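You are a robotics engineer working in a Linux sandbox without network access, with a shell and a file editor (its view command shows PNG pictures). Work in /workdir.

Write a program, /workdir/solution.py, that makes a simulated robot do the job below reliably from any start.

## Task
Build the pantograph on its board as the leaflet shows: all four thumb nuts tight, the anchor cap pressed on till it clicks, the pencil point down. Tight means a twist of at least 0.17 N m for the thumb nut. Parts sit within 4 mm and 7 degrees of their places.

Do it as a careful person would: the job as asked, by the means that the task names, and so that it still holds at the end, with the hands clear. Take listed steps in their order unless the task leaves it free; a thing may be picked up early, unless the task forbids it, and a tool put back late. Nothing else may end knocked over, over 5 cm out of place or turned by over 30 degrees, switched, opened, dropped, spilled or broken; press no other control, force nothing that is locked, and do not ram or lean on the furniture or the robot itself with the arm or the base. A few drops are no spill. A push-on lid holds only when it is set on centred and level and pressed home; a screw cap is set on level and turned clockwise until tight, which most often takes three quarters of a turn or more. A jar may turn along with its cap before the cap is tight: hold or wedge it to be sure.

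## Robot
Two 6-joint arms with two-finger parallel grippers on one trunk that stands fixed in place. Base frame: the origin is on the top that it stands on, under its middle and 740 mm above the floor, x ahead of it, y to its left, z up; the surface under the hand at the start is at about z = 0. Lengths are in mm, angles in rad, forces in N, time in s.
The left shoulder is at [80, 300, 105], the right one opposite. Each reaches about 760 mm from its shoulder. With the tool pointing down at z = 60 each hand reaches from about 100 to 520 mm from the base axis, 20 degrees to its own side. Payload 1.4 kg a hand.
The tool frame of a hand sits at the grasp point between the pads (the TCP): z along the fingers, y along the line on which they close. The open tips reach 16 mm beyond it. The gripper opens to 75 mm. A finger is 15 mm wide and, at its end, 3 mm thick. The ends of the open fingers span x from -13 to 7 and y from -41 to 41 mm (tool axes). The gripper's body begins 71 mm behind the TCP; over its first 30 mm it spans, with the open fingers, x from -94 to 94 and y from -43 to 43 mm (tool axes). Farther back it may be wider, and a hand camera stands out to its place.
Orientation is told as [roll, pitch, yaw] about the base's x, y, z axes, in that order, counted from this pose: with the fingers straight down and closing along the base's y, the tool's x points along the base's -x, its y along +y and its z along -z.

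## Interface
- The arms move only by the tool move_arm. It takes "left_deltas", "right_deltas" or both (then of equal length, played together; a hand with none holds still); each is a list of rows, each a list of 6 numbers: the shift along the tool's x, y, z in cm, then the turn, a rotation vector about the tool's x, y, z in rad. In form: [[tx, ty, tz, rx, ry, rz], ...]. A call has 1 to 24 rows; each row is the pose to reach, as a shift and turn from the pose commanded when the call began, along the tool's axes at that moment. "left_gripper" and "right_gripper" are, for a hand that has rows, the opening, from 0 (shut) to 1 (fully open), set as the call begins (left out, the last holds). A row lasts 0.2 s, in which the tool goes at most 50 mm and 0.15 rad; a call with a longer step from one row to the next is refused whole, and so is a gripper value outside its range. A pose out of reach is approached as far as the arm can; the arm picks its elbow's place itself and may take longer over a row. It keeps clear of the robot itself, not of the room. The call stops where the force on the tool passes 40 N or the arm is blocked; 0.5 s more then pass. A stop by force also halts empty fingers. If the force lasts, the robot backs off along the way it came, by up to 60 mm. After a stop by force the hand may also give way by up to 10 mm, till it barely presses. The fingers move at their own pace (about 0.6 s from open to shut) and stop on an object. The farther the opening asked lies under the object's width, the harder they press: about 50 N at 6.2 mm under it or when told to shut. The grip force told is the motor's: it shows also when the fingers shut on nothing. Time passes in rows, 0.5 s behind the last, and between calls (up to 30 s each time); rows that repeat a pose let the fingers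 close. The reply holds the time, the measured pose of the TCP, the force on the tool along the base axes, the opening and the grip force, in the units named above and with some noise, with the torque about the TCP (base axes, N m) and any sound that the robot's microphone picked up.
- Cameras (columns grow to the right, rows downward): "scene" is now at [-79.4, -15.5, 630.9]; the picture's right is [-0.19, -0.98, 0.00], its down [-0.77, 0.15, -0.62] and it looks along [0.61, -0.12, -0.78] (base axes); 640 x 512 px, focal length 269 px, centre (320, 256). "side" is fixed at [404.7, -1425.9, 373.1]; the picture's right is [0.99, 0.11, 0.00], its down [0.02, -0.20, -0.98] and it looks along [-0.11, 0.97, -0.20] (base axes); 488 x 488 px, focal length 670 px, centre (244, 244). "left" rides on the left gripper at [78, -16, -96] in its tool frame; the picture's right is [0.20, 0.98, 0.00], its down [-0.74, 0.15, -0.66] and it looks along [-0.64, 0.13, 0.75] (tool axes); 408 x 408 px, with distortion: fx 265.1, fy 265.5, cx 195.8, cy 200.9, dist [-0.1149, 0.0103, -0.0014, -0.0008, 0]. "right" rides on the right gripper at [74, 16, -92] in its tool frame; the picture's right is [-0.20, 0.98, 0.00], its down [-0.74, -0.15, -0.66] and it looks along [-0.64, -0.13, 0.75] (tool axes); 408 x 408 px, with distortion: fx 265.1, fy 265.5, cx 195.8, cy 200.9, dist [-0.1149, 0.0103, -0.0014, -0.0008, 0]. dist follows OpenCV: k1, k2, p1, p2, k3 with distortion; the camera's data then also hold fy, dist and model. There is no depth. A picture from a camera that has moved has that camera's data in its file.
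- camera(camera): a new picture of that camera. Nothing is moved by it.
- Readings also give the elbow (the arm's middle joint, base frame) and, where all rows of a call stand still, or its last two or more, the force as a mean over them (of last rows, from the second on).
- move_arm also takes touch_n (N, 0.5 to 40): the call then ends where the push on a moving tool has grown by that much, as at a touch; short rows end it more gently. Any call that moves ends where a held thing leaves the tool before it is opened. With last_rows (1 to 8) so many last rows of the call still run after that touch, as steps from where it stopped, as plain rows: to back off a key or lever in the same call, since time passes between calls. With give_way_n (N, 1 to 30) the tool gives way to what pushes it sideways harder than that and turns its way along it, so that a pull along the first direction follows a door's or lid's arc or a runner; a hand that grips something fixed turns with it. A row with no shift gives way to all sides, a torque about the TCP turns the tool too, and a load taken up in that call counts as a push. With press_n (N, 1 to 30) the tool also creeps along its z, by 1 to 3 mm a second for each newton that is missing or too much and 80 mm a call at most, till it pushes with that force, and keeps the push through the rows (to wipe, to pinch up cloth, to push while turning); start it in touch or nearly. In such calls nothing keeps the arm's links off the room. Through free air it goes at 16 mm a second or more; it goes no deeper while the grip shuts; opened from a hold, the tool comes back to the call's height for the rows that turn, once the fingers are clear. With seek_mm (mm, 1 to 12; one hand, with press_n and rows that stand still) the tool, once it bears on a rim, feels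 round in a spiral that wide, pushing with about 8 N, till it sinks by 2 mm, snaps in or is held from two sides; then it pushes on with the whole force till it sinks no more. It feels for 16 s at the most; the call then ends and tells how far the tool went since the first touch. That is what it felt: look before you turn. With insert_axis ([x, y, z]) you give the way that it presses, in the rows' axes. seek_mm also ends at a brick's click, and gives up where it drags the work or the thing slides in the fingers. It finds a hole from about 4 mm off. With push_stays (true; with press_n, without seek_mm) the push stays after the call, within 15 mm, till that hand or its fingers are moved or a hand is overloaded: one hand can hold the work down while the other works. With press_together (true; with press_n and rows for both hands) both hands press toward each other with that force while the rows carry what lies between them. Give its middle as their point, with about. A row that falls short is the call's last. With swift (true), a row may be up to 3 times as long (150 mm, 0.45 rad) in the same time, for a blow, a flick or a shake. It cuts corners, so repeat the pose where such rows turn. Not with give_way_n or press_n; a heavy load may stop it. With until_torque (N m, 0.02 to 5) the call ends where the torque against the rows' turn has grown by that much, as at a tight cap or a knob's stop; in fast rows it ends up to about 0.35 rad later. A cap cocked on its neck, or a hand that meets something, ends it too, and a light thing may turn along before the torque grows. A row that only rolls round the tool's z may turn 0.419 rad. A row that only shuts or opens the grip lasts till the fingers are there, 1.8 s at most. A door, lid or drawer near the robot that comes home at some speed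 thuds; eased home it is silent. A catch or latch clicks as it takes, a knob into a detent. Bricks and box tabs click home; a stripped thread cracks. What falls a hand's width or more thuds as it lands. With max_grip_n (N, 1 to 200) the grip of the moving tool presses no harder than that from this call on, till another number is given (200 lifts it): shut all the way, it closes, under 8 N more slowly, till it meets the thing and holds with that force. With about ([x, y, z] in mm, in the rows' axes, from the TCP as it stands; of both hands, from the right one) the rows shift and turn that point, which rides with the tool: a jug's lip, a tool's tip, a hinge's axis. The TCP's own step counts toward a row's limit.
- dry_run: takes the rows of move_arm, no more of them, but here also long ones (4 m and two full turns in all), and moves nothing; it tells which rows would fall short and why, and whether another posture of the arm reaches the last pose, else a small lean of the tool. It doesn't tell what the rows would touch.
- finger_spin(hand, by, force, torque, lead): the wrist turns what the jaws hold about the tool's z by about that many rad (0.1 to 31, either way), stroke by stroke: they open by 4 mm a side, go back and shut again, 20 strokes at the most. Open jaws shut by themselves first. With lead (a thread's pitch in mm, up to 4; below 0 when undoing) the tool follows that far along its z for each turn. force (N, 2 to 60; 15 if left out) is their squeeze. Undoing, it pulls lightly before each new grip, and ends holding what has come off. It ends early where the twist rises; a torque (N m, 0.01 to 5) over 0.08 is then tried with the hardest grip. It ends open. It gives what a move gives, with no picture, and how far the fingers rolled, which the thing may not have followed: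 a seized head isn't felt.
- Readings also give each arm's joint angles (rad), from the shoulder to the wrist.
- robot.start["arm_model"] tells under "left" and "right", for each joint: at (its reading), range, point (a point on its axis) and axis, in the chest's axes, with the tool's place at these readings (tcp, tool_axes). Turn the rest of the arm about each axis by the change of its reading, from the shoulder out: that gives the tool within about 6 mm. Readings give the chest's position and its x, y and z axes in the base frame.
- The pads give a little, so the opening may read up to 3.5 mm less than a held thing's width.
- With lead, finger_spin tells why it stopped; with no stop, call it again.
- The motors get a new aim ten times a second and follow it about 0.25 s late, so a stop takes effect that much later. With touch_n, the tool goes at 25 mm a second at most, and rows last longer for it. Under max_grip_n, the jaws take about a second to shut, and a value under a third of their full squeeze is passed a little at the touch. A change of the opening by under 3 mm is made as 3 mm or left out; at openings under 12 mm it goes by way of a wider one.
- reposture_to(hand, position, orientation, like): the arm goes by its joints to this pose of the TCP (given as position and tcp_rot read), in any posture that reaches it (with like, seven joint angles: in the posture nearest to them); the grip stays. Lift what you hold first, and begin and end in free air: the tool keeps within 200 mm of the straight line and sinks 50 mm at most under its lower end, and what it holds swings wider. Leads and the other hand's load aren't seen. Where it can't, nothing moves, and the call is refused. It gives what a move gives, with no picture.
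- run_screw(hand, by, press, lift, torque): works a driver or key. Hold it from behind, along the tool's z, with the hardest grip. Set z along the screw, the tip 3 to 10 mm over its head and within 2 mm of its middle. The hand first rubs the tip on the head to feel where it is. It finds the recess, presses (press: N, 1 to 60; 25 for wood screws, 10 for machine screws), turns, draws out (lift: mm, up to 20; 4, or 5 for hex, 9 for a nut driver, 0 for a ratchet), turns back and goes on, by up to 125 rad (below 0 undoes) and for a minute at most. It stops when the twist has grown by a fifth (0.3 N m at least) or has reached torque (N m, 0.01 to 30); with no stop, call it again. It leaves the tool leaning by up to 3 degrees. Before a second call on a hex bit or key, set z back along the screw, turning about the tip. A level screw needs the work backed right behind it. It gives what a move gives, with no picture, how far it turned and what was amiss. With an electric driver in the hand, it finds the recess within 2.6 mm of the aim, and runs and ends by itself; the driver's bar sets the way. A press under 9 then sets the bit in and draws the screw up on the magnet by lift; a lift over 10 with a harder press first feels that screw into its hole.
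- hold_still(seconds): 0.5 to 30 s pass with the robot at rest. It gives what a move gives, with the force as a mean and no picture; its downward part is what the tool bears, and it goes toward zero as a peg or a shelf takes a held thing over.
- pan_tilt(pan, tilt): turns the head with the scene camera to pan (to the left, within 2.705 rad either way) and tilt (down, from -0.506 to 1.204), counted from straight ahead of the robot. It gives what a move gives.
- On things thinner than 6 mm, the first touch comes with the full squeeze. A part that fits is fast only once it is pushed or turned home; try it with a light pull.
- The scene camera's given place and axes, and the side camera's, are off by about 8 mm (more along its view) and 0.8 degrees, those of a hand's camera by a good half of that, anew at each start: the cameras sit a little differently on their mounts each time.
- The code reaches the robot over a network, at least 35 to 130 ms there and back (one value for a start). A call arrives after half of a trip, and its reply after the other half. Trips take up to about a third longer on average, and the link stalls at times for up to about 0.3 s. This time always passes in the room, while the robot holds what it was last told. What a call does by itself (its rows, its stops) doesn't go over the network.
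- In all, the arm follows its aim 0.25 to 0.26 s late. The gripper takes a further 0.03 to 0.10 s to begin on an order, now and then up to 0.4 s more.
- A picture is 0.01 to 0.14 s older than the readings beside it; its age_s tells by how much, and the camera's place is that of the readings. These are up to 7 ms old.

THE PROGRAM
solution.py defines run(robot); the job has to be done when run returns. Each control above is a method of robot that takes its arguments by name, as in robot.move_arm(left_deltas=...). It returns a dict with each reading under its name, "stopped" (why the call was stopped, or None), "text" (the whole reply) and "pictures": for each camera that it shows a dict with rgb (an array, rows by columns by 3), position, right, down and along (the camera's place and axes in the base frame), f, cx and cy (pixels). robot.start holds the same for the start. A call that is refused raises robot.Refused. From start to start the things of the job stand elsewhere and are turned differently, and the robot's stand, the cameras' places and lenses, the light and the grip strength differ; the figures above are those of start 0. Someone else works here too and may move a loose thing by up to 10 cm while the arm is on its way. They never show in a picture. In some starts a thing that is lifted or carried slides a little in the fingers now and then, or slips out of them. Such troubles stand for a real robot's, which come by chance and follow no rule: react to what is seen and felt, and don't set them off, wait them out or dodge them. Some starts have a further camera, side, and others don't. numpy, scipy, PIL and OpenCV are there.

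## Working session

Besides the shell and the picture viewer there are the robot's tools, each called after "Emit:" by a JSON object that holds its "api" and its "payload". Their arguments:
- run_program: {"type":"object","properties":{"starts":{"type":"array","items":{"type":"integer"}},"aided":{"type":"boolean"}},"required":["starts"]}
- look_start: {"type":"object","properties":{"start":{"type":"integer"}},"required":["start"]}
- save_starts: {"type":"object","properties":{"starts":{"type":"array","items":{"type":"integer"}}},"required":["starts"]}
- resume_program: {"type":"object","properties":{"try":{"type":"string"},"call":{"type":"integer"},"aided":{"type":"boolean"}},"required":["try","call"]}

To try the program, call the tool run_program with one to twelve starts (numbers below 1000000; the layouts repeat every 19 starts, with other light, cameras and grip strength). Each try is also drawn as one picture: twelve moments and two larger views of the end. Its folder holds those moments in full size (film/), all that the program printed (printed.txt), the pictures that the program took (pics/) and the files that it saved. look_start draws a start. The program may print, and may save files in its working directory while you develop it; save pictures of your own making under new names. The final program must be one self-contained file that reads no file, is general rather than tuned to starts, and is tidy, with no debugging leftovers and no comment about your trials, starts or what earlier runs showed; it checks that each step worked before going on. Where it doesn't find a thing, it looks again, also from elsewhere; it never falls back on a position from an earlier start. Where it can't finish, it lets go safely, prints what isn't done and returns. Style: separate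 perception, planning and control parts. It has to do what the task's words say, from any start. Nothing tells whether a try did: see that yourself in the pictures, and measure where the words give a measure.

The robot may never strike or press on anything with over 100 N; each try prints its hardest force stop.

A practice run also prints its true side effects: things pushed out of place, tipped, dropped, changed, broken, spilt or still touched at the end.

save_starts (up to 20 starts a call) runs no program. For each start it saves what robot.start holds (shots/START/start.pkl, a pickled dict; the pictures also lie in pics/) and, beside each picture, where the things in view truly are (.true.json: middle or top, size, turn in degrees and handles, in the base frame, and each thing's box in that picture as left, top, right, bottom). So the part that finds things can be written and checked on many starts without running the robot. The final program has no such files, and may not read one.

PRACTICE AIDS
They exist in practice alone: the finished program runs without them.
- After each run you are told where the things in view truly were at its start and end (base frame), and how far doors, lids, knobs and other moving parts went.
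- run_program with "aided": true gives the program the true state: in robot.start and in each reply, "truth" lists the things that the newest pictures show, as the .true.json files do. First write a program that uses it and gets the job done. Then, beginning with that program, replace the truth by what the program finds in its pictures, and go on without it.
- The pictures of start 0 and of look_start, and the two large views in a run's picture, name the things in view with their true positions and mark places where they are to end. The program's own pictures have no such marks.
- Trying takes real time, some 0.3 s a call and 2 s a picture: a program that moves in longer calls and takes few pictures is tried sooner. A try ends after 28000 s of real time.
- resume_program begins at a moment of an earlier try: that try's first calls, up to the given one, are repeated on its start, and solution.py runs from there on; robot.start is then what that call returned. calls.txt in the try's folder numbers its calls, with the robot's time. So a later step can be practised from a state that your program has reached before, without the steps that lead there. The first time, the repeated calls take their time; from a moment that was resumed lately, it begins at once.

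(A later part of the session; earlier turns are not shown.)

View /workdir/tmp/s.png

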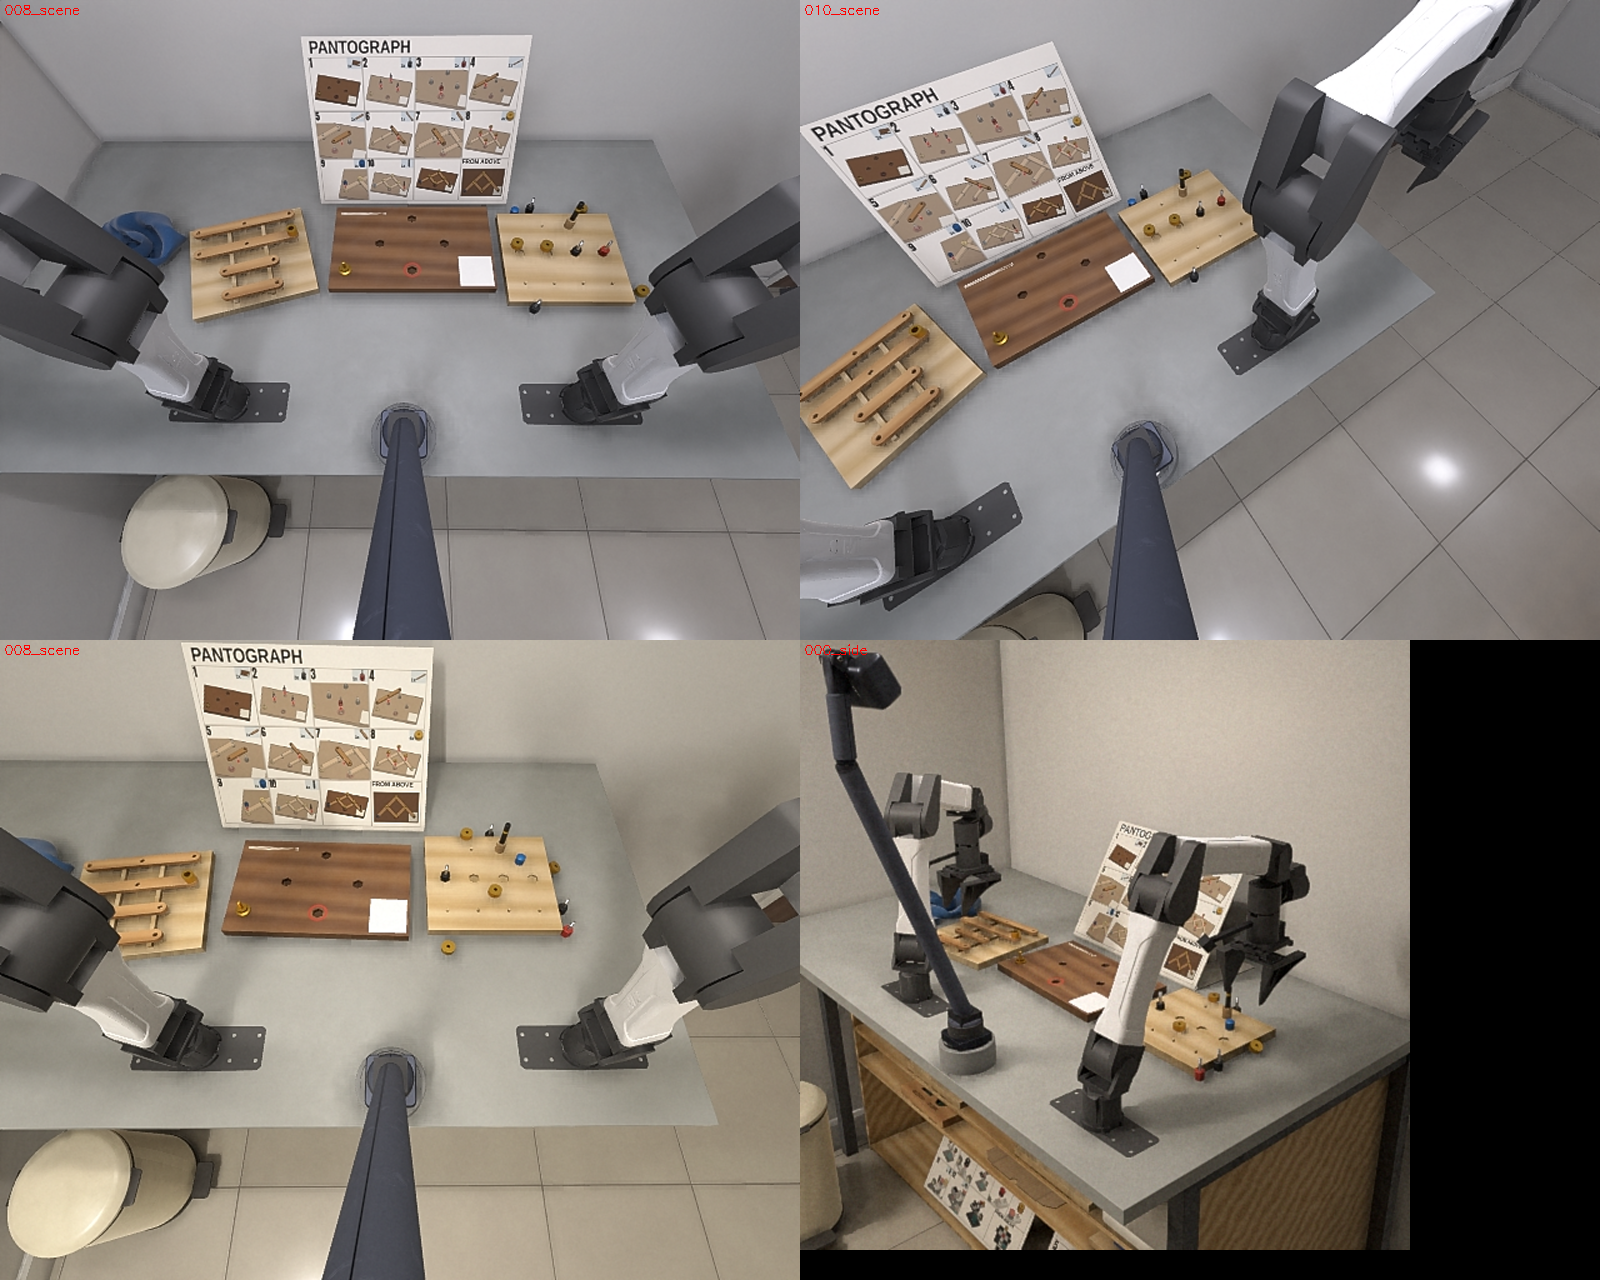

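```bash
cd /workdir && ls && cat build.sh && wc -l src/* dev/* exp/*
```

```text
build.sh
dev
exp
pics
runs
shots
solution.py
src
start0
tmp
#!/bin/bash
# build.sh [experiment file] : development build with logging; build.sh final : the tidy program
cd /workdir
if [ "$1" = final ]; then cat src/[a-y]_*.py | grep -v '# DEV$' > solution.py
else cat src/[a-y]_*.py dev/hooks.py $1 > solution.py; fi
python -c "import ast;ast.parse(open('/workdir/solution.py').read())" && wc -l solution.py
      0 src/__pycache__
    138 src/a_geometry.py
    159 src/b_shapes.py
    169 src/c_world.py
    219 src/d_tracking.py
    194 src/f_control.py
    101 src/g_planning.py
      0 dev/__pycache__
     47 dev/c1.py
     21 dev/c2.py
     52 dev/c3.py
      9 dev/c4.py
     43 dev/c5.py
     60 dev/c6.py
     11 dev/c7.py
     16 dev/c8.py
     74 dev/k.py
     23 dev/kin0.py
     49 dev/lib.py
     19 dev/plot.py
     16 dev/t1.py
     20 dev/t2.py
     11 dev/t3.py
     91 dev/t4.py
     15 dev/t5.py
     30 dev/t6.py
     40 dev/t7.py
     21 dev/t8.py
     23 dev/t9.py
     23 dev/tri.py
     21 dev/v.py
     46 exp/calib_data.py
   1761 totalwc: src/__pycache__: Is a directory
wc: dev/__pycache__: Is a directory
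```

```bash
cd /workdir && cat src/a_geometry.py src/b_shapes.py
```

```text
"""Builds the pantograph of the leaflet with two soft-jointed arms and their hand cameras.

Lengths are in mm and angles in rad. A pose is a 4x4 matrix; a twist is a shift and a rotation vector.
"""
import itertools

import cv2
import numpy as np
from scipy.spatial import ConvexHull
from scipy.spatial.transform import Rotation

# ======================================================================================================
# Geometry
# ======================================================================================================

X, Y, Z = np.eye(3)
MRAD = 1e-3
DEG = np.pi / 180


def shift(x=0.0, y=0.0, z=0.0):
    pose = np.eye(4)
    pose[:3, 3] = x, y, z
    return pose


def turn(vector):
    pose = np.eye(4)
    pose[:3, :3] = cv2.Rodrigues(np.array(vector, float))[0]
    return pose


def pose_of(twist):
    return shift(*twist[:3]) @ turn(twist[3:])


def twist_of(pose):
    return np.r_[pose[:3, 3], Rotation.from_matrix(pose[:3, :3]).as_rotvec()]


def inverse(pose):
    back = np.eye(4)
    back[:3, :3] = pose[:3, :3].T
    back[:3, 3] = -pose[:3, 3] @ pose[:3, :3]
    return back


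def carry(pose, points):
    return np.asarray(points, float) @ pose[:3, :3].T + pose[:3, 3]


def place_of(pose):
    return pose[:3, 3].copy()


def yaw_of(pose):
    return np.arctan2(pose[1, 0], pose[0, 0])


def adjoint(pose):
    """Takes a twist from the pose's own axes to those that the pose is given in."""
    rotation = pose[:3, :3]
    return np.block([[rotation, np.cross(pose[:3, 3], rotation.T).T], [np.zeros((3, 3)), rotation]])


def unit(vectors):
    return vectors / (np.linalg.norm(vectors, axis=-1, keepdims=True) + 1e-12)


def wrap(angle, period=2 * np.pi):
    return (angle + period / 2) % period - period / 2


def angle_between(a, b):
    return np.arccos(np.clip(unit(a) @ unit(b), -1, 1))


def spread(*sigmas):
    return np.diag(np.square(np.array(sigmas, float)))


# ======================================================================================================
# Kinematics. Joints: base, shoulder, elbow, wrist pitch, wrist side, roll; at zero the upper arm is
# upright and the tool points down.
# ======================================================================================================

HANDS = ('left', 'right')
SIDE = {'left': 1, 'right': -1}
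DOWN = np.diag([-1.0, 1.0, -1.0, 1.0])
JOINT_AXES = (Z, Y, Y, Y, X, Z)
LINKS = ((20, 0, 0), (0, 0, 264.05), (245, 0, 59.95), (0, 0, -73.95), (0, 0, 0), (-44, 0, -166.3))
JOINT_LOW = np.array([-2.5, -1.5, -1.536, -3.1, -1.53, -2.094])
JOINT_HIGH = np.array([2.5, 2.05, 1.483, -0.035, 1.53, 2.094])


def arm_base(hand):
    return np.array([60.0, 300.0 * SIDE[hand], 105.0])


def forward(hand, joints):
    """The tool's pose, and each joint's axis as a twist in the base frame (6x6)."""
    pose, screws = shift(*arm_base(hand)), []
    for angle, axis, link in zip(joints, JOINT_AXES, LINKS):
        direction = pose[:3, :3] @ axis
        x, y, z = pose[:3, 3]
        a, b, c = direction
        screws.append((y * c - z * b, z * a - x * c, x * b - y * a, a, b, c))
        pose = pose @ turn(axis * angle) @ shift(*link)
    return pose @ DOWN, np.array(screws).T


def joints_for(hand, tool):
    """The joint angles for a pose of the tool; None if it lies beyond the stretched arm."""
    flange = tool @ DOWN
    wrist = carry(flange, -np.array(LINKS[5])) - arm_base(hand)
    base = np.arctan2(wrist[1], wrist[0])
    rest = turn(-base * Z) @ flange
    pitch = np.arctan2(rest[0, 2], rest[2, 2])
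    out = np.hypot(*wrist[:2]) - LINKS[0][0] - LINKS[3][2] * np.sin(pitch)
    up = wrist[2] - LINKS[3][2] * np.cos(pitch)
    upper, fore, span = LINKS[1][2], np.linalg.norm(LINKS[2]), np.hypot(out, up)
    if not 60 < span < upper + fore - 3:
        return None
    shoulder = np.arctan2(out, up) - np.arccos((upper ** 2 + span ** 2 - fore ** 2) / (2 * upper * span))
    forearm = (np.arctan2(out - upper * np.sin(shoulder), up - upper * np.cos(shoulder))
               - np.arctan2(LINKS[2][0], LINKS[2][2]))
    return np.array([base, shoulder, forearm - shoulder, pitch - forearm,
                     -np.arcsin(np.clip(rest[1, 2], -1, 1)), np.arctan2(rest[1, 0], rest[1, 1])])


def joint_margin(joints):
    return -1.0 if joints is None else min((joints - JOINT_LOW).min(), (JOINT_HIGH - joints).min())


def read_pose(reply, hand):
    pose = shift(*reply[hand + '_position'])
    pose[:3, :3] = Rotation.from_euler('xyz', reply[hand + '_tcp_rot']).as_matrix()
    return pose @ DOWN


# ======================================================================================================
# What the things look like: convex solids with a colour each
# ======================================================================================================

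# Lightness, redness and yellowness, as logarithms against the grey of the table.
TONES = {
    'table': (0, 0, 0), 'walnut': (0, 0.27, 0.22), 'walnut pocket': (-0.6, 0.27, 0.22), 'ring': (0, 0.72, 0.15),
    'pine': (0.3, 0.12, 0.22), 'pine pocket': (-0.1, 0.14, 0.25), 'beech': (0.25, 0.24, 0.24),
    'hole': (-0.8, 0.25, 0.3), 'brass': (-0.1, 0.22, 0.85), 'black': (-0.9, 0, 0), 'red': (-0.4, 0.85, 0.05),
    'blue': (-0.3, -0.65, -0.4), 'steel': (0, 0, 0), 'paper': (0.8, 0, 0), 'gripper': (-0.7, 0, 0),
}
MATERIALS = list(TONES)
TONE_TABLE = np.array([TONES[name] for name in MATERIALS], float)
TONE_OF_RGB = np.array([[1 / 3, 1 / 3, 1 / 3], [1, -1, 0], [0, 1, -1]])
TONE_TRUST = np.array([0.3, 1.0, 1.0])

BOARD_TOP = 18.0
POCKET_DEPTH = 5.0
HEAD_HEIGHT, PIVOT_HEIGHT = 17.0, 42.0
SEAT = BOARD_TOP - POCKET_DEPTH + HEAD_HEIGHT
BAR_PITCH, BAR_WIDTH, BAR_THICKNESS = 95.0, 22.0, 8.0
NUT_RADIUS, NUT_HEIGHT, NUT_COLLAR = 12.5, 14.0, 5.0
CAP_RADIUS, CAP_HEIGHT = 9.0, 18.0
PENCIL_RADIUS, PENCIL_LENGTH = 5.5, 80.0
ANCHOR_TOP = 46.0
RAIL_TOP = 26.0

# The joints of the linkage on the board: x runs along its long side to the right, y away from the robot.
HALF = BAR_PITCH / np.sqrt(2)
SITES = {'left': (-HALF, 5), 'top': (0, 5 + HALF), 'right': (HALF, 5), 'tracer': (0, 5 - HALF),
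         'anchor': (-2 * HALF, 5 - HALF), 'pencil': (2 * HALF, 5 - HALF)}
JOINT_SITES = ('left', 'top', 'right', 'tracer')
TRAY_POCKETS = [(x, 5) for x in (-84, -28, 28, 84)]
TRAY_PEGS = [(x, -70) for x in (-84, -28, 28, 84)] + [(-28, 76)]
TUBE_SITE, TUBE_TOP = (28, 76), 40.0


class Solid:
    """A convex solid, with points along its edges. weight tells how well its outline can be measured."""

    def __init__(self, vertices, material, step=2.0, weight=1.0, flat=False):
        self.vertices = np.array(vertices, float)
        self.material, self.weight, self.flat = MATERIALS.index(material), weight, flat
        hull = ConvexHull(self.vertices)
        self.planes = hull.equations[np.unique(hull.equations.round(3) + 0.0, axis=0, return_index=True)[1]]
        self.middle = (self.vertices.min(0) + self.vertices.max(0)) / 2
        self.radius = np.linalg.norm(self.vertices - self.middle, axis=1).max()
        rows = []
        for face, neighbours in enumerate(hull.neighbors):
            for corner, other in enumerate(neighbours):
                first, second = hull.equations[[face, other], :3]
                if other > face and first @ second < 1 - 1e-7:
                    a, b = self.vertices[np.delete(hull.simplices[face], corner)]
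                    length = np.linalg.norm(b - a)
                    count = max(1, round(length / step)) if length > 0.3 else 0
                    rows += [(a + (b - a) * (k + 0.5) / count, (b - a) / length, first, second) for k in range(count)]
        self.edges = np.array(rows)


def ring(radius, z, sides=24, at=(0, 0), phase=0.0):
    angles = phase + np.arange(sides) * 2 * np.pi / sides
    return np.c_[at[0] + radius * np.cos(angles), at[1] + radius * np.sin(angles), np.full(sides, z)]


def lathe(profile, material, sides=24, at=(0, 0), phase=0.0, **options):
    return Solid(np.vstack([ring(radius, z, sides, at, phase) for radius, z in profile]), material, **options)


def spot(radius, z, material, sides=16, at=(0, 0), phase=0.0, layer=1, **options):
    """A mark on a flat face."""
    return lathe([(radius, z - 0.03 * layer), (radius, z + 0.03 * layer)], material, sides, at, phase, flat=True,
                 **options)


def box(xs, ys, zs, material, **options):
    return Solid(list(itertools.product(xs, ys, zs)), material, **options)


def hex_pocket(at, material, weight):
    return spot(10.1, BOARD_TOP, material, 6, at, 30 * DEG, layer=3, step=3, weight=weight)


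def board_solids():
    tracer, anchor = SITES['tracer'], SITES['anchor']
    return [box((-165.2, 165.2), (-105.2, 105.2), (0, BOARD_TOP), 'walnut', step=7),
            box((94.0, 160.6), (-99.5, -28.95), (BOARD_TOP - 0.1, BOARD_TOP + 0.1), 'paper', step=7, flat=True),
            spot(17.1, BOARD_TOP, 'ring', 32, tracer, step=4), spot(13.45, BOARD_TOP, 'walnut', 32, tracer, layer=2, step=4),
            lathe([(13.3, BOARD_TOP), (13.3, 19.5), (8.5, 24)], 'brass', 24, anchor, weight=0.3),
            lathe([(9, 24), (9, SEAT)], 'brass', 24, anchor, weight=0.2),
            lathe([(2.9, SEAT), (2.9, ANCHOR_TOP - 1.5), (2, ANCHOR_TOP)], 'brass', 12, anchor, weight=0.3),
            *[hex_pocket(SITES[site], 'walnut pocket', 0.3) for site in JOINT_SITES]]


def tray_solids():
    """The board that the small parts come on."""
    return [box((-120, 120), (-110, 110), (0, BOARD_TOP), 'pine', step=7),
            lathe([(9.5, BOARD_TOP), (9.5, TUBE_TOP)], 'pine', 12, TUBE_SITE, weight=0),
            *[lathe([(2.5, BOARD_TOP), (2.5, 24)], 'pine', 6, site, weight=0) for site in TRAY_PEGS],
            *[hex_pocket(site, 'pine pocket', 0) for site in TRAY_POCKETS]]


def rack_solids():
    """The board that the bars come on."""
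    return [box((-120, 120), (-110, 110), (0, BOARD_TOP), 'pine', step=7),
            *[box((x - 4, x + 4), (-100, 100), (BOARD_TOP, RAIL_TOP), 'pine', step=7, weight=0) for x in (-35, 35)]]


def pivot_solids(material):
    return [lathe([(9.24, 0), (9.24, HEAD_HEIGHT)], material, 6, phase=30 * DEG),
            lathe([(2.9, HEAD_HEIGHT), (2.9, PIVOT_HEIGHT - 1), (2.2, PIVOT_HEIGHT)], 'steel', 12, weight=0.6)]


def nut_solids():
    """A disc on a narrow collar."""
    return [lathe([(12.1, NUT_COLLAR), (12.1, NUT_HEIGHT)], 'brass', 32),
            lathe([(6, 0), (6, NUT_COLLAR)], 'brass', 16),
            spot(2.4, NUT_HEIGHT, 'hole', 12), spot(2.4, 0, 'hole', 12)]


def cap_solids():
    return [lathe([(8.7, 0), (8.7, 15), (6.2, 16.8), (2, CAP_HEIGHT)], 'blue'), spot(3.0, 0, 'hole', 12, weight=0.5)]


def pencil_solids():
    return [lathe([(0.5, 0), (5.2, 12), (5.2, PENCIL_LENGTH - 1), (4.2, PENCIL_LENGTH)], 'black', step=3)]


def bar_solids(holes, socket=None):
    ends = [min(holes), max(holes) if socket is None else socket]
    solids = [Solid(np.vstack([ring(BAR_WIDTH / 2, z, 20, (x, 0), 9 * DEG) for x in ends for z in (0, BAR_THICKNESS)]),
                    'beech', step=4)]
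    solids += [spot(3.7, z, 'hole', at=(x, 0)) for x in holes for z in (0, BAR_THICKNESS)]
    if socket is not None:
        solids += [lathe([(10.5, BAR_THICKNESS), (10.5, 22)], 'brass', at=(socket, 0), step=3),
                   spot(6.0, 22, 'hole', at=(socket, 0), weight=0)]
    return solids


# Three sections of a finger from its tip up, in tool axes with the jaws shut.
FINGER = np.array([[(6.5, 0, 13.85), (6.5, 2.6, 13.85), (-5.8, 0, 13.85), (-5.8, 1.5, 13.85)],
                   [(6.8, 0.66, -13.4), (6.8, 7.3, -13.4), (-33.4, 0.7, -19.05), (-33.4, 6, -19.05)],
                   [(6.9, 2.5, -45.4), (6.9, 20.6, -45.4), (-74.3, 1.55, -42.6), (-74.3, 23.2, -42.6)]])


def finger_solids(side):
    sections = FINGER * [1, side, 1]
    return [Solid(np.vstack(sections[:2]), 'gripper', step=1.5), Solid(np.vstack(sections[1:]), 'gripper', step=3)]


def palm_solids():
    return [box((-94, 8), (-65, 65), (-100, -42), 'gripper', step=10, weight=0)]


def housing_solids():
    """The gripper's body and its camera, for keeping clear."""
    return [box((-94, 96), (-45, 45), (-125, -70), 'gripper', step=8, weight=0),
            box((-85, 8), (-62, 62), (-85, -58), 'gripper', step=8, weight=0)]
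```

```bash
cd /workdir && cat src/c_world.py src/d_tracking.py
```

```text
# ======================================================================================================
# The estimate: where everything is, and how each arm errs, in one Kalman filter
# ======================================================================================================

class Body:
    """A rigid thing. Its pose is counted from its parent: another body, an arm's model or None for the base frame."""

    def __init__(self, name, solids, parent=None, pose=None, slot=None):
        self.name, self.solids, self.parent, self.pose, self.slot = name, solids, parent, pose, slot

    @property
    def known(self):
        return self.pose is not None

    def rides_on(self, other):
        return self.parent is other or (isinstance(self.parent, Body) and self.parent.rides_on(other))


class ArmModel:
    """The true joint angles are the read ones plus an offset, a sag under the arm's weight, a play and a slack
    that is new with every move. The arm's foot is a little off, too."""
    SAG_JOINTS = (1, 2, 3, 4)
    MASSES = (1.2, 1.0, 0.45, 0.8)
    PLAY = np.array([3.5, 1.6, 1.0, 1.2, 2.1, 1.5]) * MRAD
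    MEAN = np.r_[np.array([0, 5, 0, 0, 0, 0, 0.8, 0.6, 11, 8]) * MRAD, -PLAY, np.zeros(6), 0, 0, -1.8, 0, -13 * MRAD, 0]
    SIGMA = np.r_[np.array([22, 14, 20, 30, 22, 35, 1, 3, 6, 4] + [0.6] * 6 + [0.9] * 6) * MRAD, 1.2, 1.8, 1.5, 4 * MRAD, 4 * MRAD, 0]
    SLACK, JOINT_TERMS, FOOT = slice(16, 22), slice(0, 22), slice(22, 28)

    def __init__(self, hand, slot, joints):
        self.hand, self.slot, self.joints = hand, slot, joints
        self.errors, self.play = self.MEAN.copy(), np.zeros(6)
        self.last = None, None

    def gravity(self, joints):
        """The torque of the arm's own weight on each joint, in N m."""
        screws = forward(self.hand, joints)[1]
        pose, torque = shift(*arm_base(self.hand)), np.zeros(6)
        masses = dict(zip((1, 2, 3, 5), self.MASSES))
        for index, (angle, axis, link) in enumerate(zip(joints, JOINT_AXES, LINKS)):
            pose = pose @ turn(axis * angle)
            if index in masses:
                x, y, _ = carry(pose, np.array(link) * 0.5)
                wrench = masses[index] * 9.81e-3 * np.array([0, 0, -1, -y, x, 0])
                torque[:index + 1] += wrench @ screws[:, :index + 1]
            pose = pose @ shift(*link)
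        return torque

    def terms(self, joints, play):
        return np.c_[np.eye(6), np.diag(self.gravity(joints))[:, self.SAG_JOINTS], np.diag(play), np.eye(6)]

    def true_joints(self, joints):
        return joints + self.terms(joints, self.play) @ self.errors[self.JOINT_TERMS]

    def foot(self):
        base = shift(*arm_base(self.hand))
        return base @ pose_of(self.errors[self.FOOT]) @ inverse(base)

    def tool(self, joints=None):
        """Where the tool truly is when the motors read these angles, or their present ones."""
        joints = self.joints if joints is None else joints
        key = joints.tobytes(), self.play.tobytes(), self.errors.tobytes()
        if key != self.last[0]:
            self.last = key, self.foot() @ forward(self.hand, self.true_joints(joints))[0]
        return self.last[1]

    def sensitivity(self):
        screws = adjoint(self.foot()) @ forward(self.hand, self.true_joints(self.joints))[1]
        return np.c_[screws @ self.terms(self.joints, self.play), adjoint(shift(*arm_base(self.hand)))]

    def joints_to_read(self, tool):
        """What the motors read when the tool truly stands at this pose."""
        true = joints = joints_for(self.hand, inverse(self.foot()) @ tool)
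        for _ in range(2 if true is not None else 0):
            joints = joints + true - self.true_joints(joints)
        return joints


class World:
    def __init__(self):
        self.covariance = np.zeros((0, 0))
        self.bodies, self.arms = [], {}

    def reserve(self, covariance):
        start, size = len(self.covariance), len(covariance)
        self.covariance = np.pad(self.covariance, (0, size))
        self.covariance[start:, start:] = covariance
        return slice(start, start + size)

    def add_arm(self, hand, joints):
        self.arms[hand] = ArmModel(hand, self.reserve(np.diag(ArmModel.SIGMA ** 2)), joints)
        return self.arms[hand]

    def add(self, name, solids, parent=None, pose=None, covariance=np.zeros((6, 6))):
        self.bodies.append(Body(name, solids, parent, pose, self.reserve(covariance)))
        return self.bodies[-1]

    def pose(self, body):
        if body is None:
            return np.eye(4)
        return body.tool() if isinstance(body, ArmModel) else self.pose(body.parent) @ body.pose

    def sensitivity(self, body):
        """How the filter's state moves the body, as a twist in the base frame."""
        if body is None:
            return np.zeros((6, len(self.covariance)))
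        if isinstance(body, ArmModel):
            matrix = self.sensitivity(None)
            matrix[:, body.slot] = body.sensitivity()
            return matrix
        matrix = self.sensitivity(body.parent)
        matrix[:, body.slot] += adjoint(self.pose(body))
        return matrix

    def between(self, reference, body):
        """The body's pose from the reference, and how the state moves it along the body's own axes."""
        pose = self.pose(body)
        return (inverse(self.pose(reference)) @ pose,
                adjoint(inverse(pose)) @ (self.sensitivity(body) - self.sensitivity(reference)))

    def put(self, body, parent, pose, covariance):
        """Starts a body's estimate afresh."""
        body.parent, body.pose = parent, pose
        self.covariance[body.slot, :] = self.covariance[:, body.slot] = 0
        self.covariance[body.slot, body.slot] = covariance

    def hand_over(self, body, parent):
        """From now on the body moves with this parent."""
        body.pose, matrix = self.between(parent, body)
        body.parent = parent
        self.covariance[body.slot, :] = matrix @ self.covariance
        self.covariance[:, body.slot] = self.covariance @ matrix.T

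    def doubt(self, body, covariance):
        self.covariance[body.slot, body.slot] += covariance

    def arm_moved(self, hand, joints):
        arm = self.arms[hand]
        step = joints - arm.joints
        arm.joints, arm.play = joints, np.clip(arm.play + step / arm.PLAY, -1, 1)
        keep = np.exp(-np.abs(step).sum() / 1.0 - np.minimum(np.abs(step) / 0.02, 0.1))
        index = np.arange(arm.slot.start, arm.slot.stop)[arm.SLACK]
        arm.errors[arm.SLACK] *= keep
        self.covariance[index, :] *= keep[:, None]
        self.covariance[:, index] *= keep
        self.covariance[index, index] += (1 - keep ** 2) * arm.SIGMA[arm.SLACK] ** 2

    def fuse(self, reference, body, seen, information, floor):
        """Takes in a measured pose of the body from the reference; information may lack some directions."""
        step = np.zeros(len(self.covariance))
        for _ in range(3):
            expected, matrix = self.between(reference, body)
            cross = self.covariance @ matrix.T
            gain = cross @ np.linalg.solve(np.eye(6) + information @ (matrix @ cross + floor), information)
            change = gain @ (twist_of(inverse(expected) @ seen) + matrix @ step) - step
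            self.nudge(change)
            step += change
            if np.abs(matrix @ change)[3:].max() < 0.01:
                break
        self.covariance -= gain @ cross.T
        self.covariance = (self.covariance + self.covariance.T) / 2

    def nudge(self, change):
        for arm in self.arms.values():
            arm.errors += change[arm.slot]
        for body in self.bodies:
            if body.known and change[body.slot].any():
                body.pose = body.pose @ pose_of(change[body.slot])


# ======================================================================================================
# Perception: fitting a body's outline to a picture
# ======================================================================================================

class View:
    """A picture, with the body of the camera that took it."""

    def __init__(self, world, camera, picture):
        self.world, self.camera = world, camera
        self.image = cv2.GaussianBlur(picture['rgb'].astype(np.float32), (0, 0), 0.5) + 10
        self.tones = np.log(self.image) @ TONE_OF_RGB.T.astype(np.float32)
        self.size = np.array(self.image.shape[1::-1])
        self.focal = np.array([picture['f'], picture.get('fy', picture['f'])])
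        self.centre = np.array([picture['cx'], picture['cy']])
        self.distortion = np.array(picture.get('dist', np.zeros(5)), float)
        self.slopes = {}
        self.hidden = self.cover([body for body in world.bodies if body.known and body.name in ('finger', 'palm')], 3)

    def project(self, points):
        x, y = np.moveaxis(points[..., :2] / np.maximum(points[..., 2:], 1.0), -1, 0)
        k1, k2, p1, p2, _ = self.distortion
        square = np.minimum(x * x + y * y, 3.0)
        scale = 1 + k1 * square + k2 * square ** 2
        return np.stack([x * scale + 2 * p1 * x * y + p2 * (square + 2 * x * x),
                         y * scale + 2 * p2 * x * y + p1 * (square + 2 * y * y)], -1) * self.focal + self.centre

    def rays(self, pixels):
        flat = cv2.undistortPoints(((pixels - self.centre) / self.focal).reshape(-1, 1, 2), np.eye(3), self.distortion)
        return unit(np.c_[flat[:, 0], np.ones(len(flat))])

    def pose_of(self, body):
        return inverse(self.world.pose(self.camera)) @ self.world.pose(body)

    def inside(self, pixels, margin=2):
        return ((pixels >= margin) & (pixels <= self.size - 1 - margin)).all(-1)

    def cover(self, bodies, margin):
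        """The pixels that these bodies take up."""
        mask = np.zeros(self.image.shape[:2], np.uint8)
        for body in bodies:
            pose = self.pose_of(body)
            for solid in body.solids:
                points = carry(pose, np.vstack([solid.vertices, solid.edges[:, 0]]))
                if (points[:, 2] > 10).sum() > 2:
                    pixels = self.project(points[points[:, 2] > 10]).clip(-3000, 3000)
                    cv2.fillConvexPoly(mask, cv2.convexHull((pixels * 8).round().astype(np.int32)), 1, shift=3)
        return cv2.dilate(mask, cv2.getStructuringElement(cv2.MORPH_ELLIPSE, (2 * margin + 1,) * 2)) > 0

    def cast(self, rays, placed):
        """For each ray the distance, the solid and the material that it meets first among (body, pose) pairs."""
        camera = self.world.pose(self.camera)
        depth = camera[2, 3] / np.maximum(-rays @ camera[2, :3], 1e-4)
        hit, material = np.zeros(len(rays), np.int64), np.zeros(len(rays), int)
        for body, pose in placed:
            eye, local = place_of(inverse(pose)), rays @ pose[:3, :3]
            for solid in body.solids:
                offset = solid.middle - eye
                near = np.flatnonzero(offset @ offset - np.maximum(local @ offset, 0) ** 2 < solid.radius ** 2)
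                if len(near):
                    rate = local[near] @ solid.planes[:, :3].T
                    reach = -(solid.planes[:, :3] @ eye + solid.planes[:, 3]) / np.where(rate == 0, 1e-12, rate)
                    enter, leave = np.where(rate < 0, reach, 0).max(1), np.where(rate >= 0, reach, np.inf).min(1)
                    first = (enter < leave) & (enter < depth[near])
                    near = near[first]
                    depth[near], hit[near], material[near] = enter[first], id(solid), solid.material
        return depth, hit, material

    def slope(self, scale):
        """The step in tone across each pixel, along the columns and the rows, at this scale."""
        if scale not in self.slopes:
            soft = cv2.GaussianBlur(self.tones, (0, 0), scale)
            gain = 2.5 * np.hypot(scale, 1.0) / 8
            self.slopes[scale] = np.concatenate([cv2.Sobel(soft, -1, 1, 0), cv2.Sobel(soft, -1, 0, 1)], -1) * gain
        return self.slopes[scale]


class Outline:
    """The points of a body's silhouette that a view should show, each with the change of tone across it."""

    def __init__(self, view, body, pose):
        self.view, self.own = view, body.name == 'finger'
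        eye = place_of(inverse(pose))
        solids = [solid for solid in body.solids if solid.weight]
        edges = np.vstack([solid.edges for solid in solids])
        owner = np.repeat(np.arange(len(solids)), [len(solid.edges) for solid in solids])
        facing = np.einsum('nfk,nk->nf', edges[:, 2:], eye - edges[:, 0]) > 0
        spots = carry(pose, edges[:, 0])
        keep = (facing[:, 0] != facing[:, 1]) & (spots[:, 2] > 25) & view.inside(view.project(spots), -25)
        edges, owner = edges[keep], owner[keep]
        self.points, self.tangents, self.outward = edges[:, 0], edges[:, 1], edges[:, 2] + edges[:, 3]
        self.weights, self.contrast = np.zeros(0), np.zeros((0, 3))
        if not len(edges):
            return
        pixels, normals = self.trace(pose)
        placed = [(other, pose @ inverse(view.pose_of(body)) @ view.pose_of(other) if other is body or other.rides_on(body)
                   else view.pose_of(other)) for other in view.world.bodies if other.known and other.solids]
        probes = pixels + np.array([-0.6, 0.6, 3.0])[:, None, None] * normals
        depth, hit, material = (part.reshape(3, -1) for part in view.cast(view.rays(probes), placed))
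        distance = np.linalg.norm(self.points - eye, axis=1)
        flat = np.array([solid.flat for solid in solids])[owner]
        step = TONE_TABLE[material[0]] - TONE_TABLE[material[1]]
        if self.own:
            step[:] = TONES['gripper']
        strength = (step ** 2) @ TONE_TRUST
        keep = ((hit[0] == np.array([id(solid) for solid in solids])[owner]) & (material[0] != material[1])
                & (depth[1] > distance * 0.985) & (material[2] == material[1]) & (strength > 0.02))
        resting = ~flat & (depth[1] < distance + 1.5)
        weights = np.array([solid.weight for solid in solids])[owner] * np.where(resting, 0.3, 1.0)
        contrast = (step * TONE_TRUST) / np.maximum(strength, 0.02)[:, None]
        self.points, self.tangents, self.outward = self.points[keep], self.tangents[keep], self.outward[keep]
        self.weights, self.contrast = weights[keep], contrast[keep]
        self.dev = [solids[k] for k in owner[keep]], resting[keep]  # DEV

    def trace(self, pose):
        """Where the points fall in the picture, and the outward normals there."""
        project = self.view.project
        pixels = project(carry(pose, self.points))
        normals = unit(project(carry(pose, self.points + 0.1 * self.tangents)) - pixels)[:, ::-1] * [1, -1]
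        out = project(carry(pose, self.points + 0.1 * self.outward)) - pixels
        return pixels, normals * np.where((normals * out).sum(1) < 0, -1, 1)[:, None]

    def motion(self, pose):
        """How a twist of the body moves the points in the picture (n x 2 x 6)."""
        project = self.view.project
        pixels = project(carry(pose, self.points))
        along = np.stack([project(carry(pose, self.points + 0.1 * axis)) - pixels for axis in (X, Y, Z)], -1) / 0.1
        return np.concatenate([along, np.cross(self.points[:, None], along)], -1)

    def visible(self, pixels):
        column, row = np.moveaxis(pixels.round().astype(int).clip(0, self.view.size - 1), -1, 0)
        return self.view.inside(pixels) & (self.own | ~self.view.hidden[row, column]), row, column

    def search(self, pose, covariance, random):
        """The pose within the covariance at which the outline meets the picture's edges best, by sampling."""
        subset = random.permutation(len(self.points))[:90]
        values, vectors = np.linalg.eigh(covariance)
        root = vectors * np.sqrt(np.maximum(values, 0))
        pixels, normals = (part[subset] for part in self.trace(pose))
        motion = self.motion(pose)[subset] @ root
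        wanted = -(normals[:, :, None] * self.contrast[subset, None]).reshape(-1, 6).astype(np.float32)
        reach = np.sqrt(np.mean(np.sum(motion ** 2, (1, 2))))
        if reach < 1.5:
            return pose
        rates, axes = np.linalg.eigh(np.einsum('nij,nik->jk', motion, motion) / len(subset))
        draws = np.vstack([np.zeros(6), random.normal(size=(int(np.clip(reach * 120, 300, 3000)), 6))])
        for scale in [scale for scale in (4, 2) if reach > 2.5 * scale] + [1, 1]:
            seen, row, column = self.visible(pixels + np.einsum('nij,kj->kni', motion, draws))
            response = np.einsum('kni,ni->kn', self.view.slope(scale)[row, column], wanted).clip(-0.3, 0.8)
            score = np.where(seen, response, 0.15) @ self.weights[subset] / self.weights[subset].sum()
            best = draws[np.argsort(0.004 * (draws ** 2).sum(1) - score)[:15]]
            jitter = axes * np.minimum(0.5, 0.8 * scale / np.sqrt(np.maximum(rates, 1e-9)))
            draws = np.vstack([best, np.repeat(best, 50, 0) + random.normal(size=(750, 6)) @ jitter.T])
        return pose @ pose_of(root @ best[0])

    def measure(self, pose, reach):
        """For each point whether it is in view, whether an edge lies within reach, and how far outward."""
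        pixels, normals = self.trace(pose)
        steps = np.arange(-reach - 2, reach + 2.01, 0.5)
        lines = pixels[:, None] + steps[:, None] * normals[:, None]
        seen = self.visible(pixels[:, None] + np.array([-2, 0, 2])[:, None] * normals[:, None])[0].all(1)
        profile = np.mean([cv2.remap(self.view.image, (lines + side * normals[:, None, ::-1] * [1, -1]).astype(np.float32),
                                     None, cv2.INTER_LINEAR, borderMode=cv2.BORDER_REPLICATE) for side in (-0.8, 0, 0.8)], 0)
        channels = self.contrast @ TONE_OF_RGB
        inner, outer, steps = profile[:, :-6], profile[:, 6:], steps[3:-3]
        response = np.einsum('nsk,nk->ns', np.log(inner / outer), channels)
        peak = np.argmax(np.minimum(response, 1.5) * (1 - 0.35 * (steps / reach) ** 2) + 0.05 * response, 1)
        index = np.arange(len(peak))
        level = (inner + outer)[index, peak]
        linear = np.einsum('nsk,nk->ns', (profile[:, 1:-5] - profile[:, 5:-1]) / level[:, None], channels)
        close = np.abs(np.arange(len(steps)) - peak[:, None]) <= 2
        top = np.argmax(np.where(close, linear, -np.inf), 1).clip(1, len(steps) - 2)
        before, at, after = (linear[index, top + k] for k in (-1, 0, 1))
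        offset = steps[top] + 0.25 * np.clip((before - after) / np.minimum(before - 2 * at + after, -1e-6), -2, 2)
        return seen, seen & (response[index, peak] > 0.22) & (at >= np.maximum(before, after)), offset, normals

    def fit(self, pose, prior, covariance, reaches):
        """Draws the outline onto the edges; gives the Fit."""
        stiffness = np.zeros((7, 7))
        stiffness[:6, :6] = np.linalg.inv(covariance + spread(*[1e-2] * 3, *[1e-4] * 3))
        stiffness[6, 6] = 1 / 0.25 ** 2
        for reach in reaches:
            seen, found, offset, normals = self.measure(pose, reach)
            rows = np.c_[np.einsum('ni,nij->nj', normals, self.motion(pose)), np.ones(len(offset))]
            weights = self.weights * found / max(1.0, (self.weights * found).sum() / 40)
            pull, step = np.r_[twist_of(inverse(pose) @ prior), 0], np.zeros(7)
            for scale in (reach / 2, reach / 3, reach / 4, reach / 4):
                trust = weights / (1 + ((offset - rows @ step) / scale) ** 2) / (0.15 * reach + 0.1) ** 2
                normal, slope = rows.T @ (rows * trust[:, None]), rows.T @ (trust * offset)
                step = np.linalg.solve(normal + stiffness, slope + stiffness @ pull)
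            pose = pose @ pose_of(step[:6])
        good = found & (np.abs(offset - rows @ step) < 0.9)
        share = normal[:6, 6] / (normal[6, 6] + stiffness[6, 6])
        information = normal[:6, :6] - np.outer(share, normal[6, :6])
        rest = slope[:6] - share * slope[6] - information @ step[:6]
        free = np.linalg.solve(information + spread(*[0.5] * 3, *[20] * 3), rest)
        return Fit(pose, pose @ pose_of(free), information, self.weights @ good, self.weights @ seen)


class Fit:
    """pose heeds the prior, seen only the picture. support and expected are weighted counts of outline points."""

    def __init__(self, pose, seen=None, information=None, support=0.0, expected=0.0):
        self.pose, self.seen, self.information, self.support, self.expected = pose, seen, information, support, expected
        self.quality = support / (expected + 1)


RANDOM = np.random.default_rng(0)


def track(view, body, pose, covariance):
    """Fits the body to the picture from a pose in the camera's frame and that pose's covariance."""
    outline = Outline(view, body, pose)
    if len(outline.points) < 6:
        return Fit(pose)
    fit = outline.fit(outline.search(pose, covariance, RANDOM), pose, covariance, (4, 3))
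    outline = Outline(view, body, fit.pose)
    return outline.fit(fit.pose, pose, covariance, (3, 2, 2)) if len(outline.points) >= 6 else Fit(pose)
```

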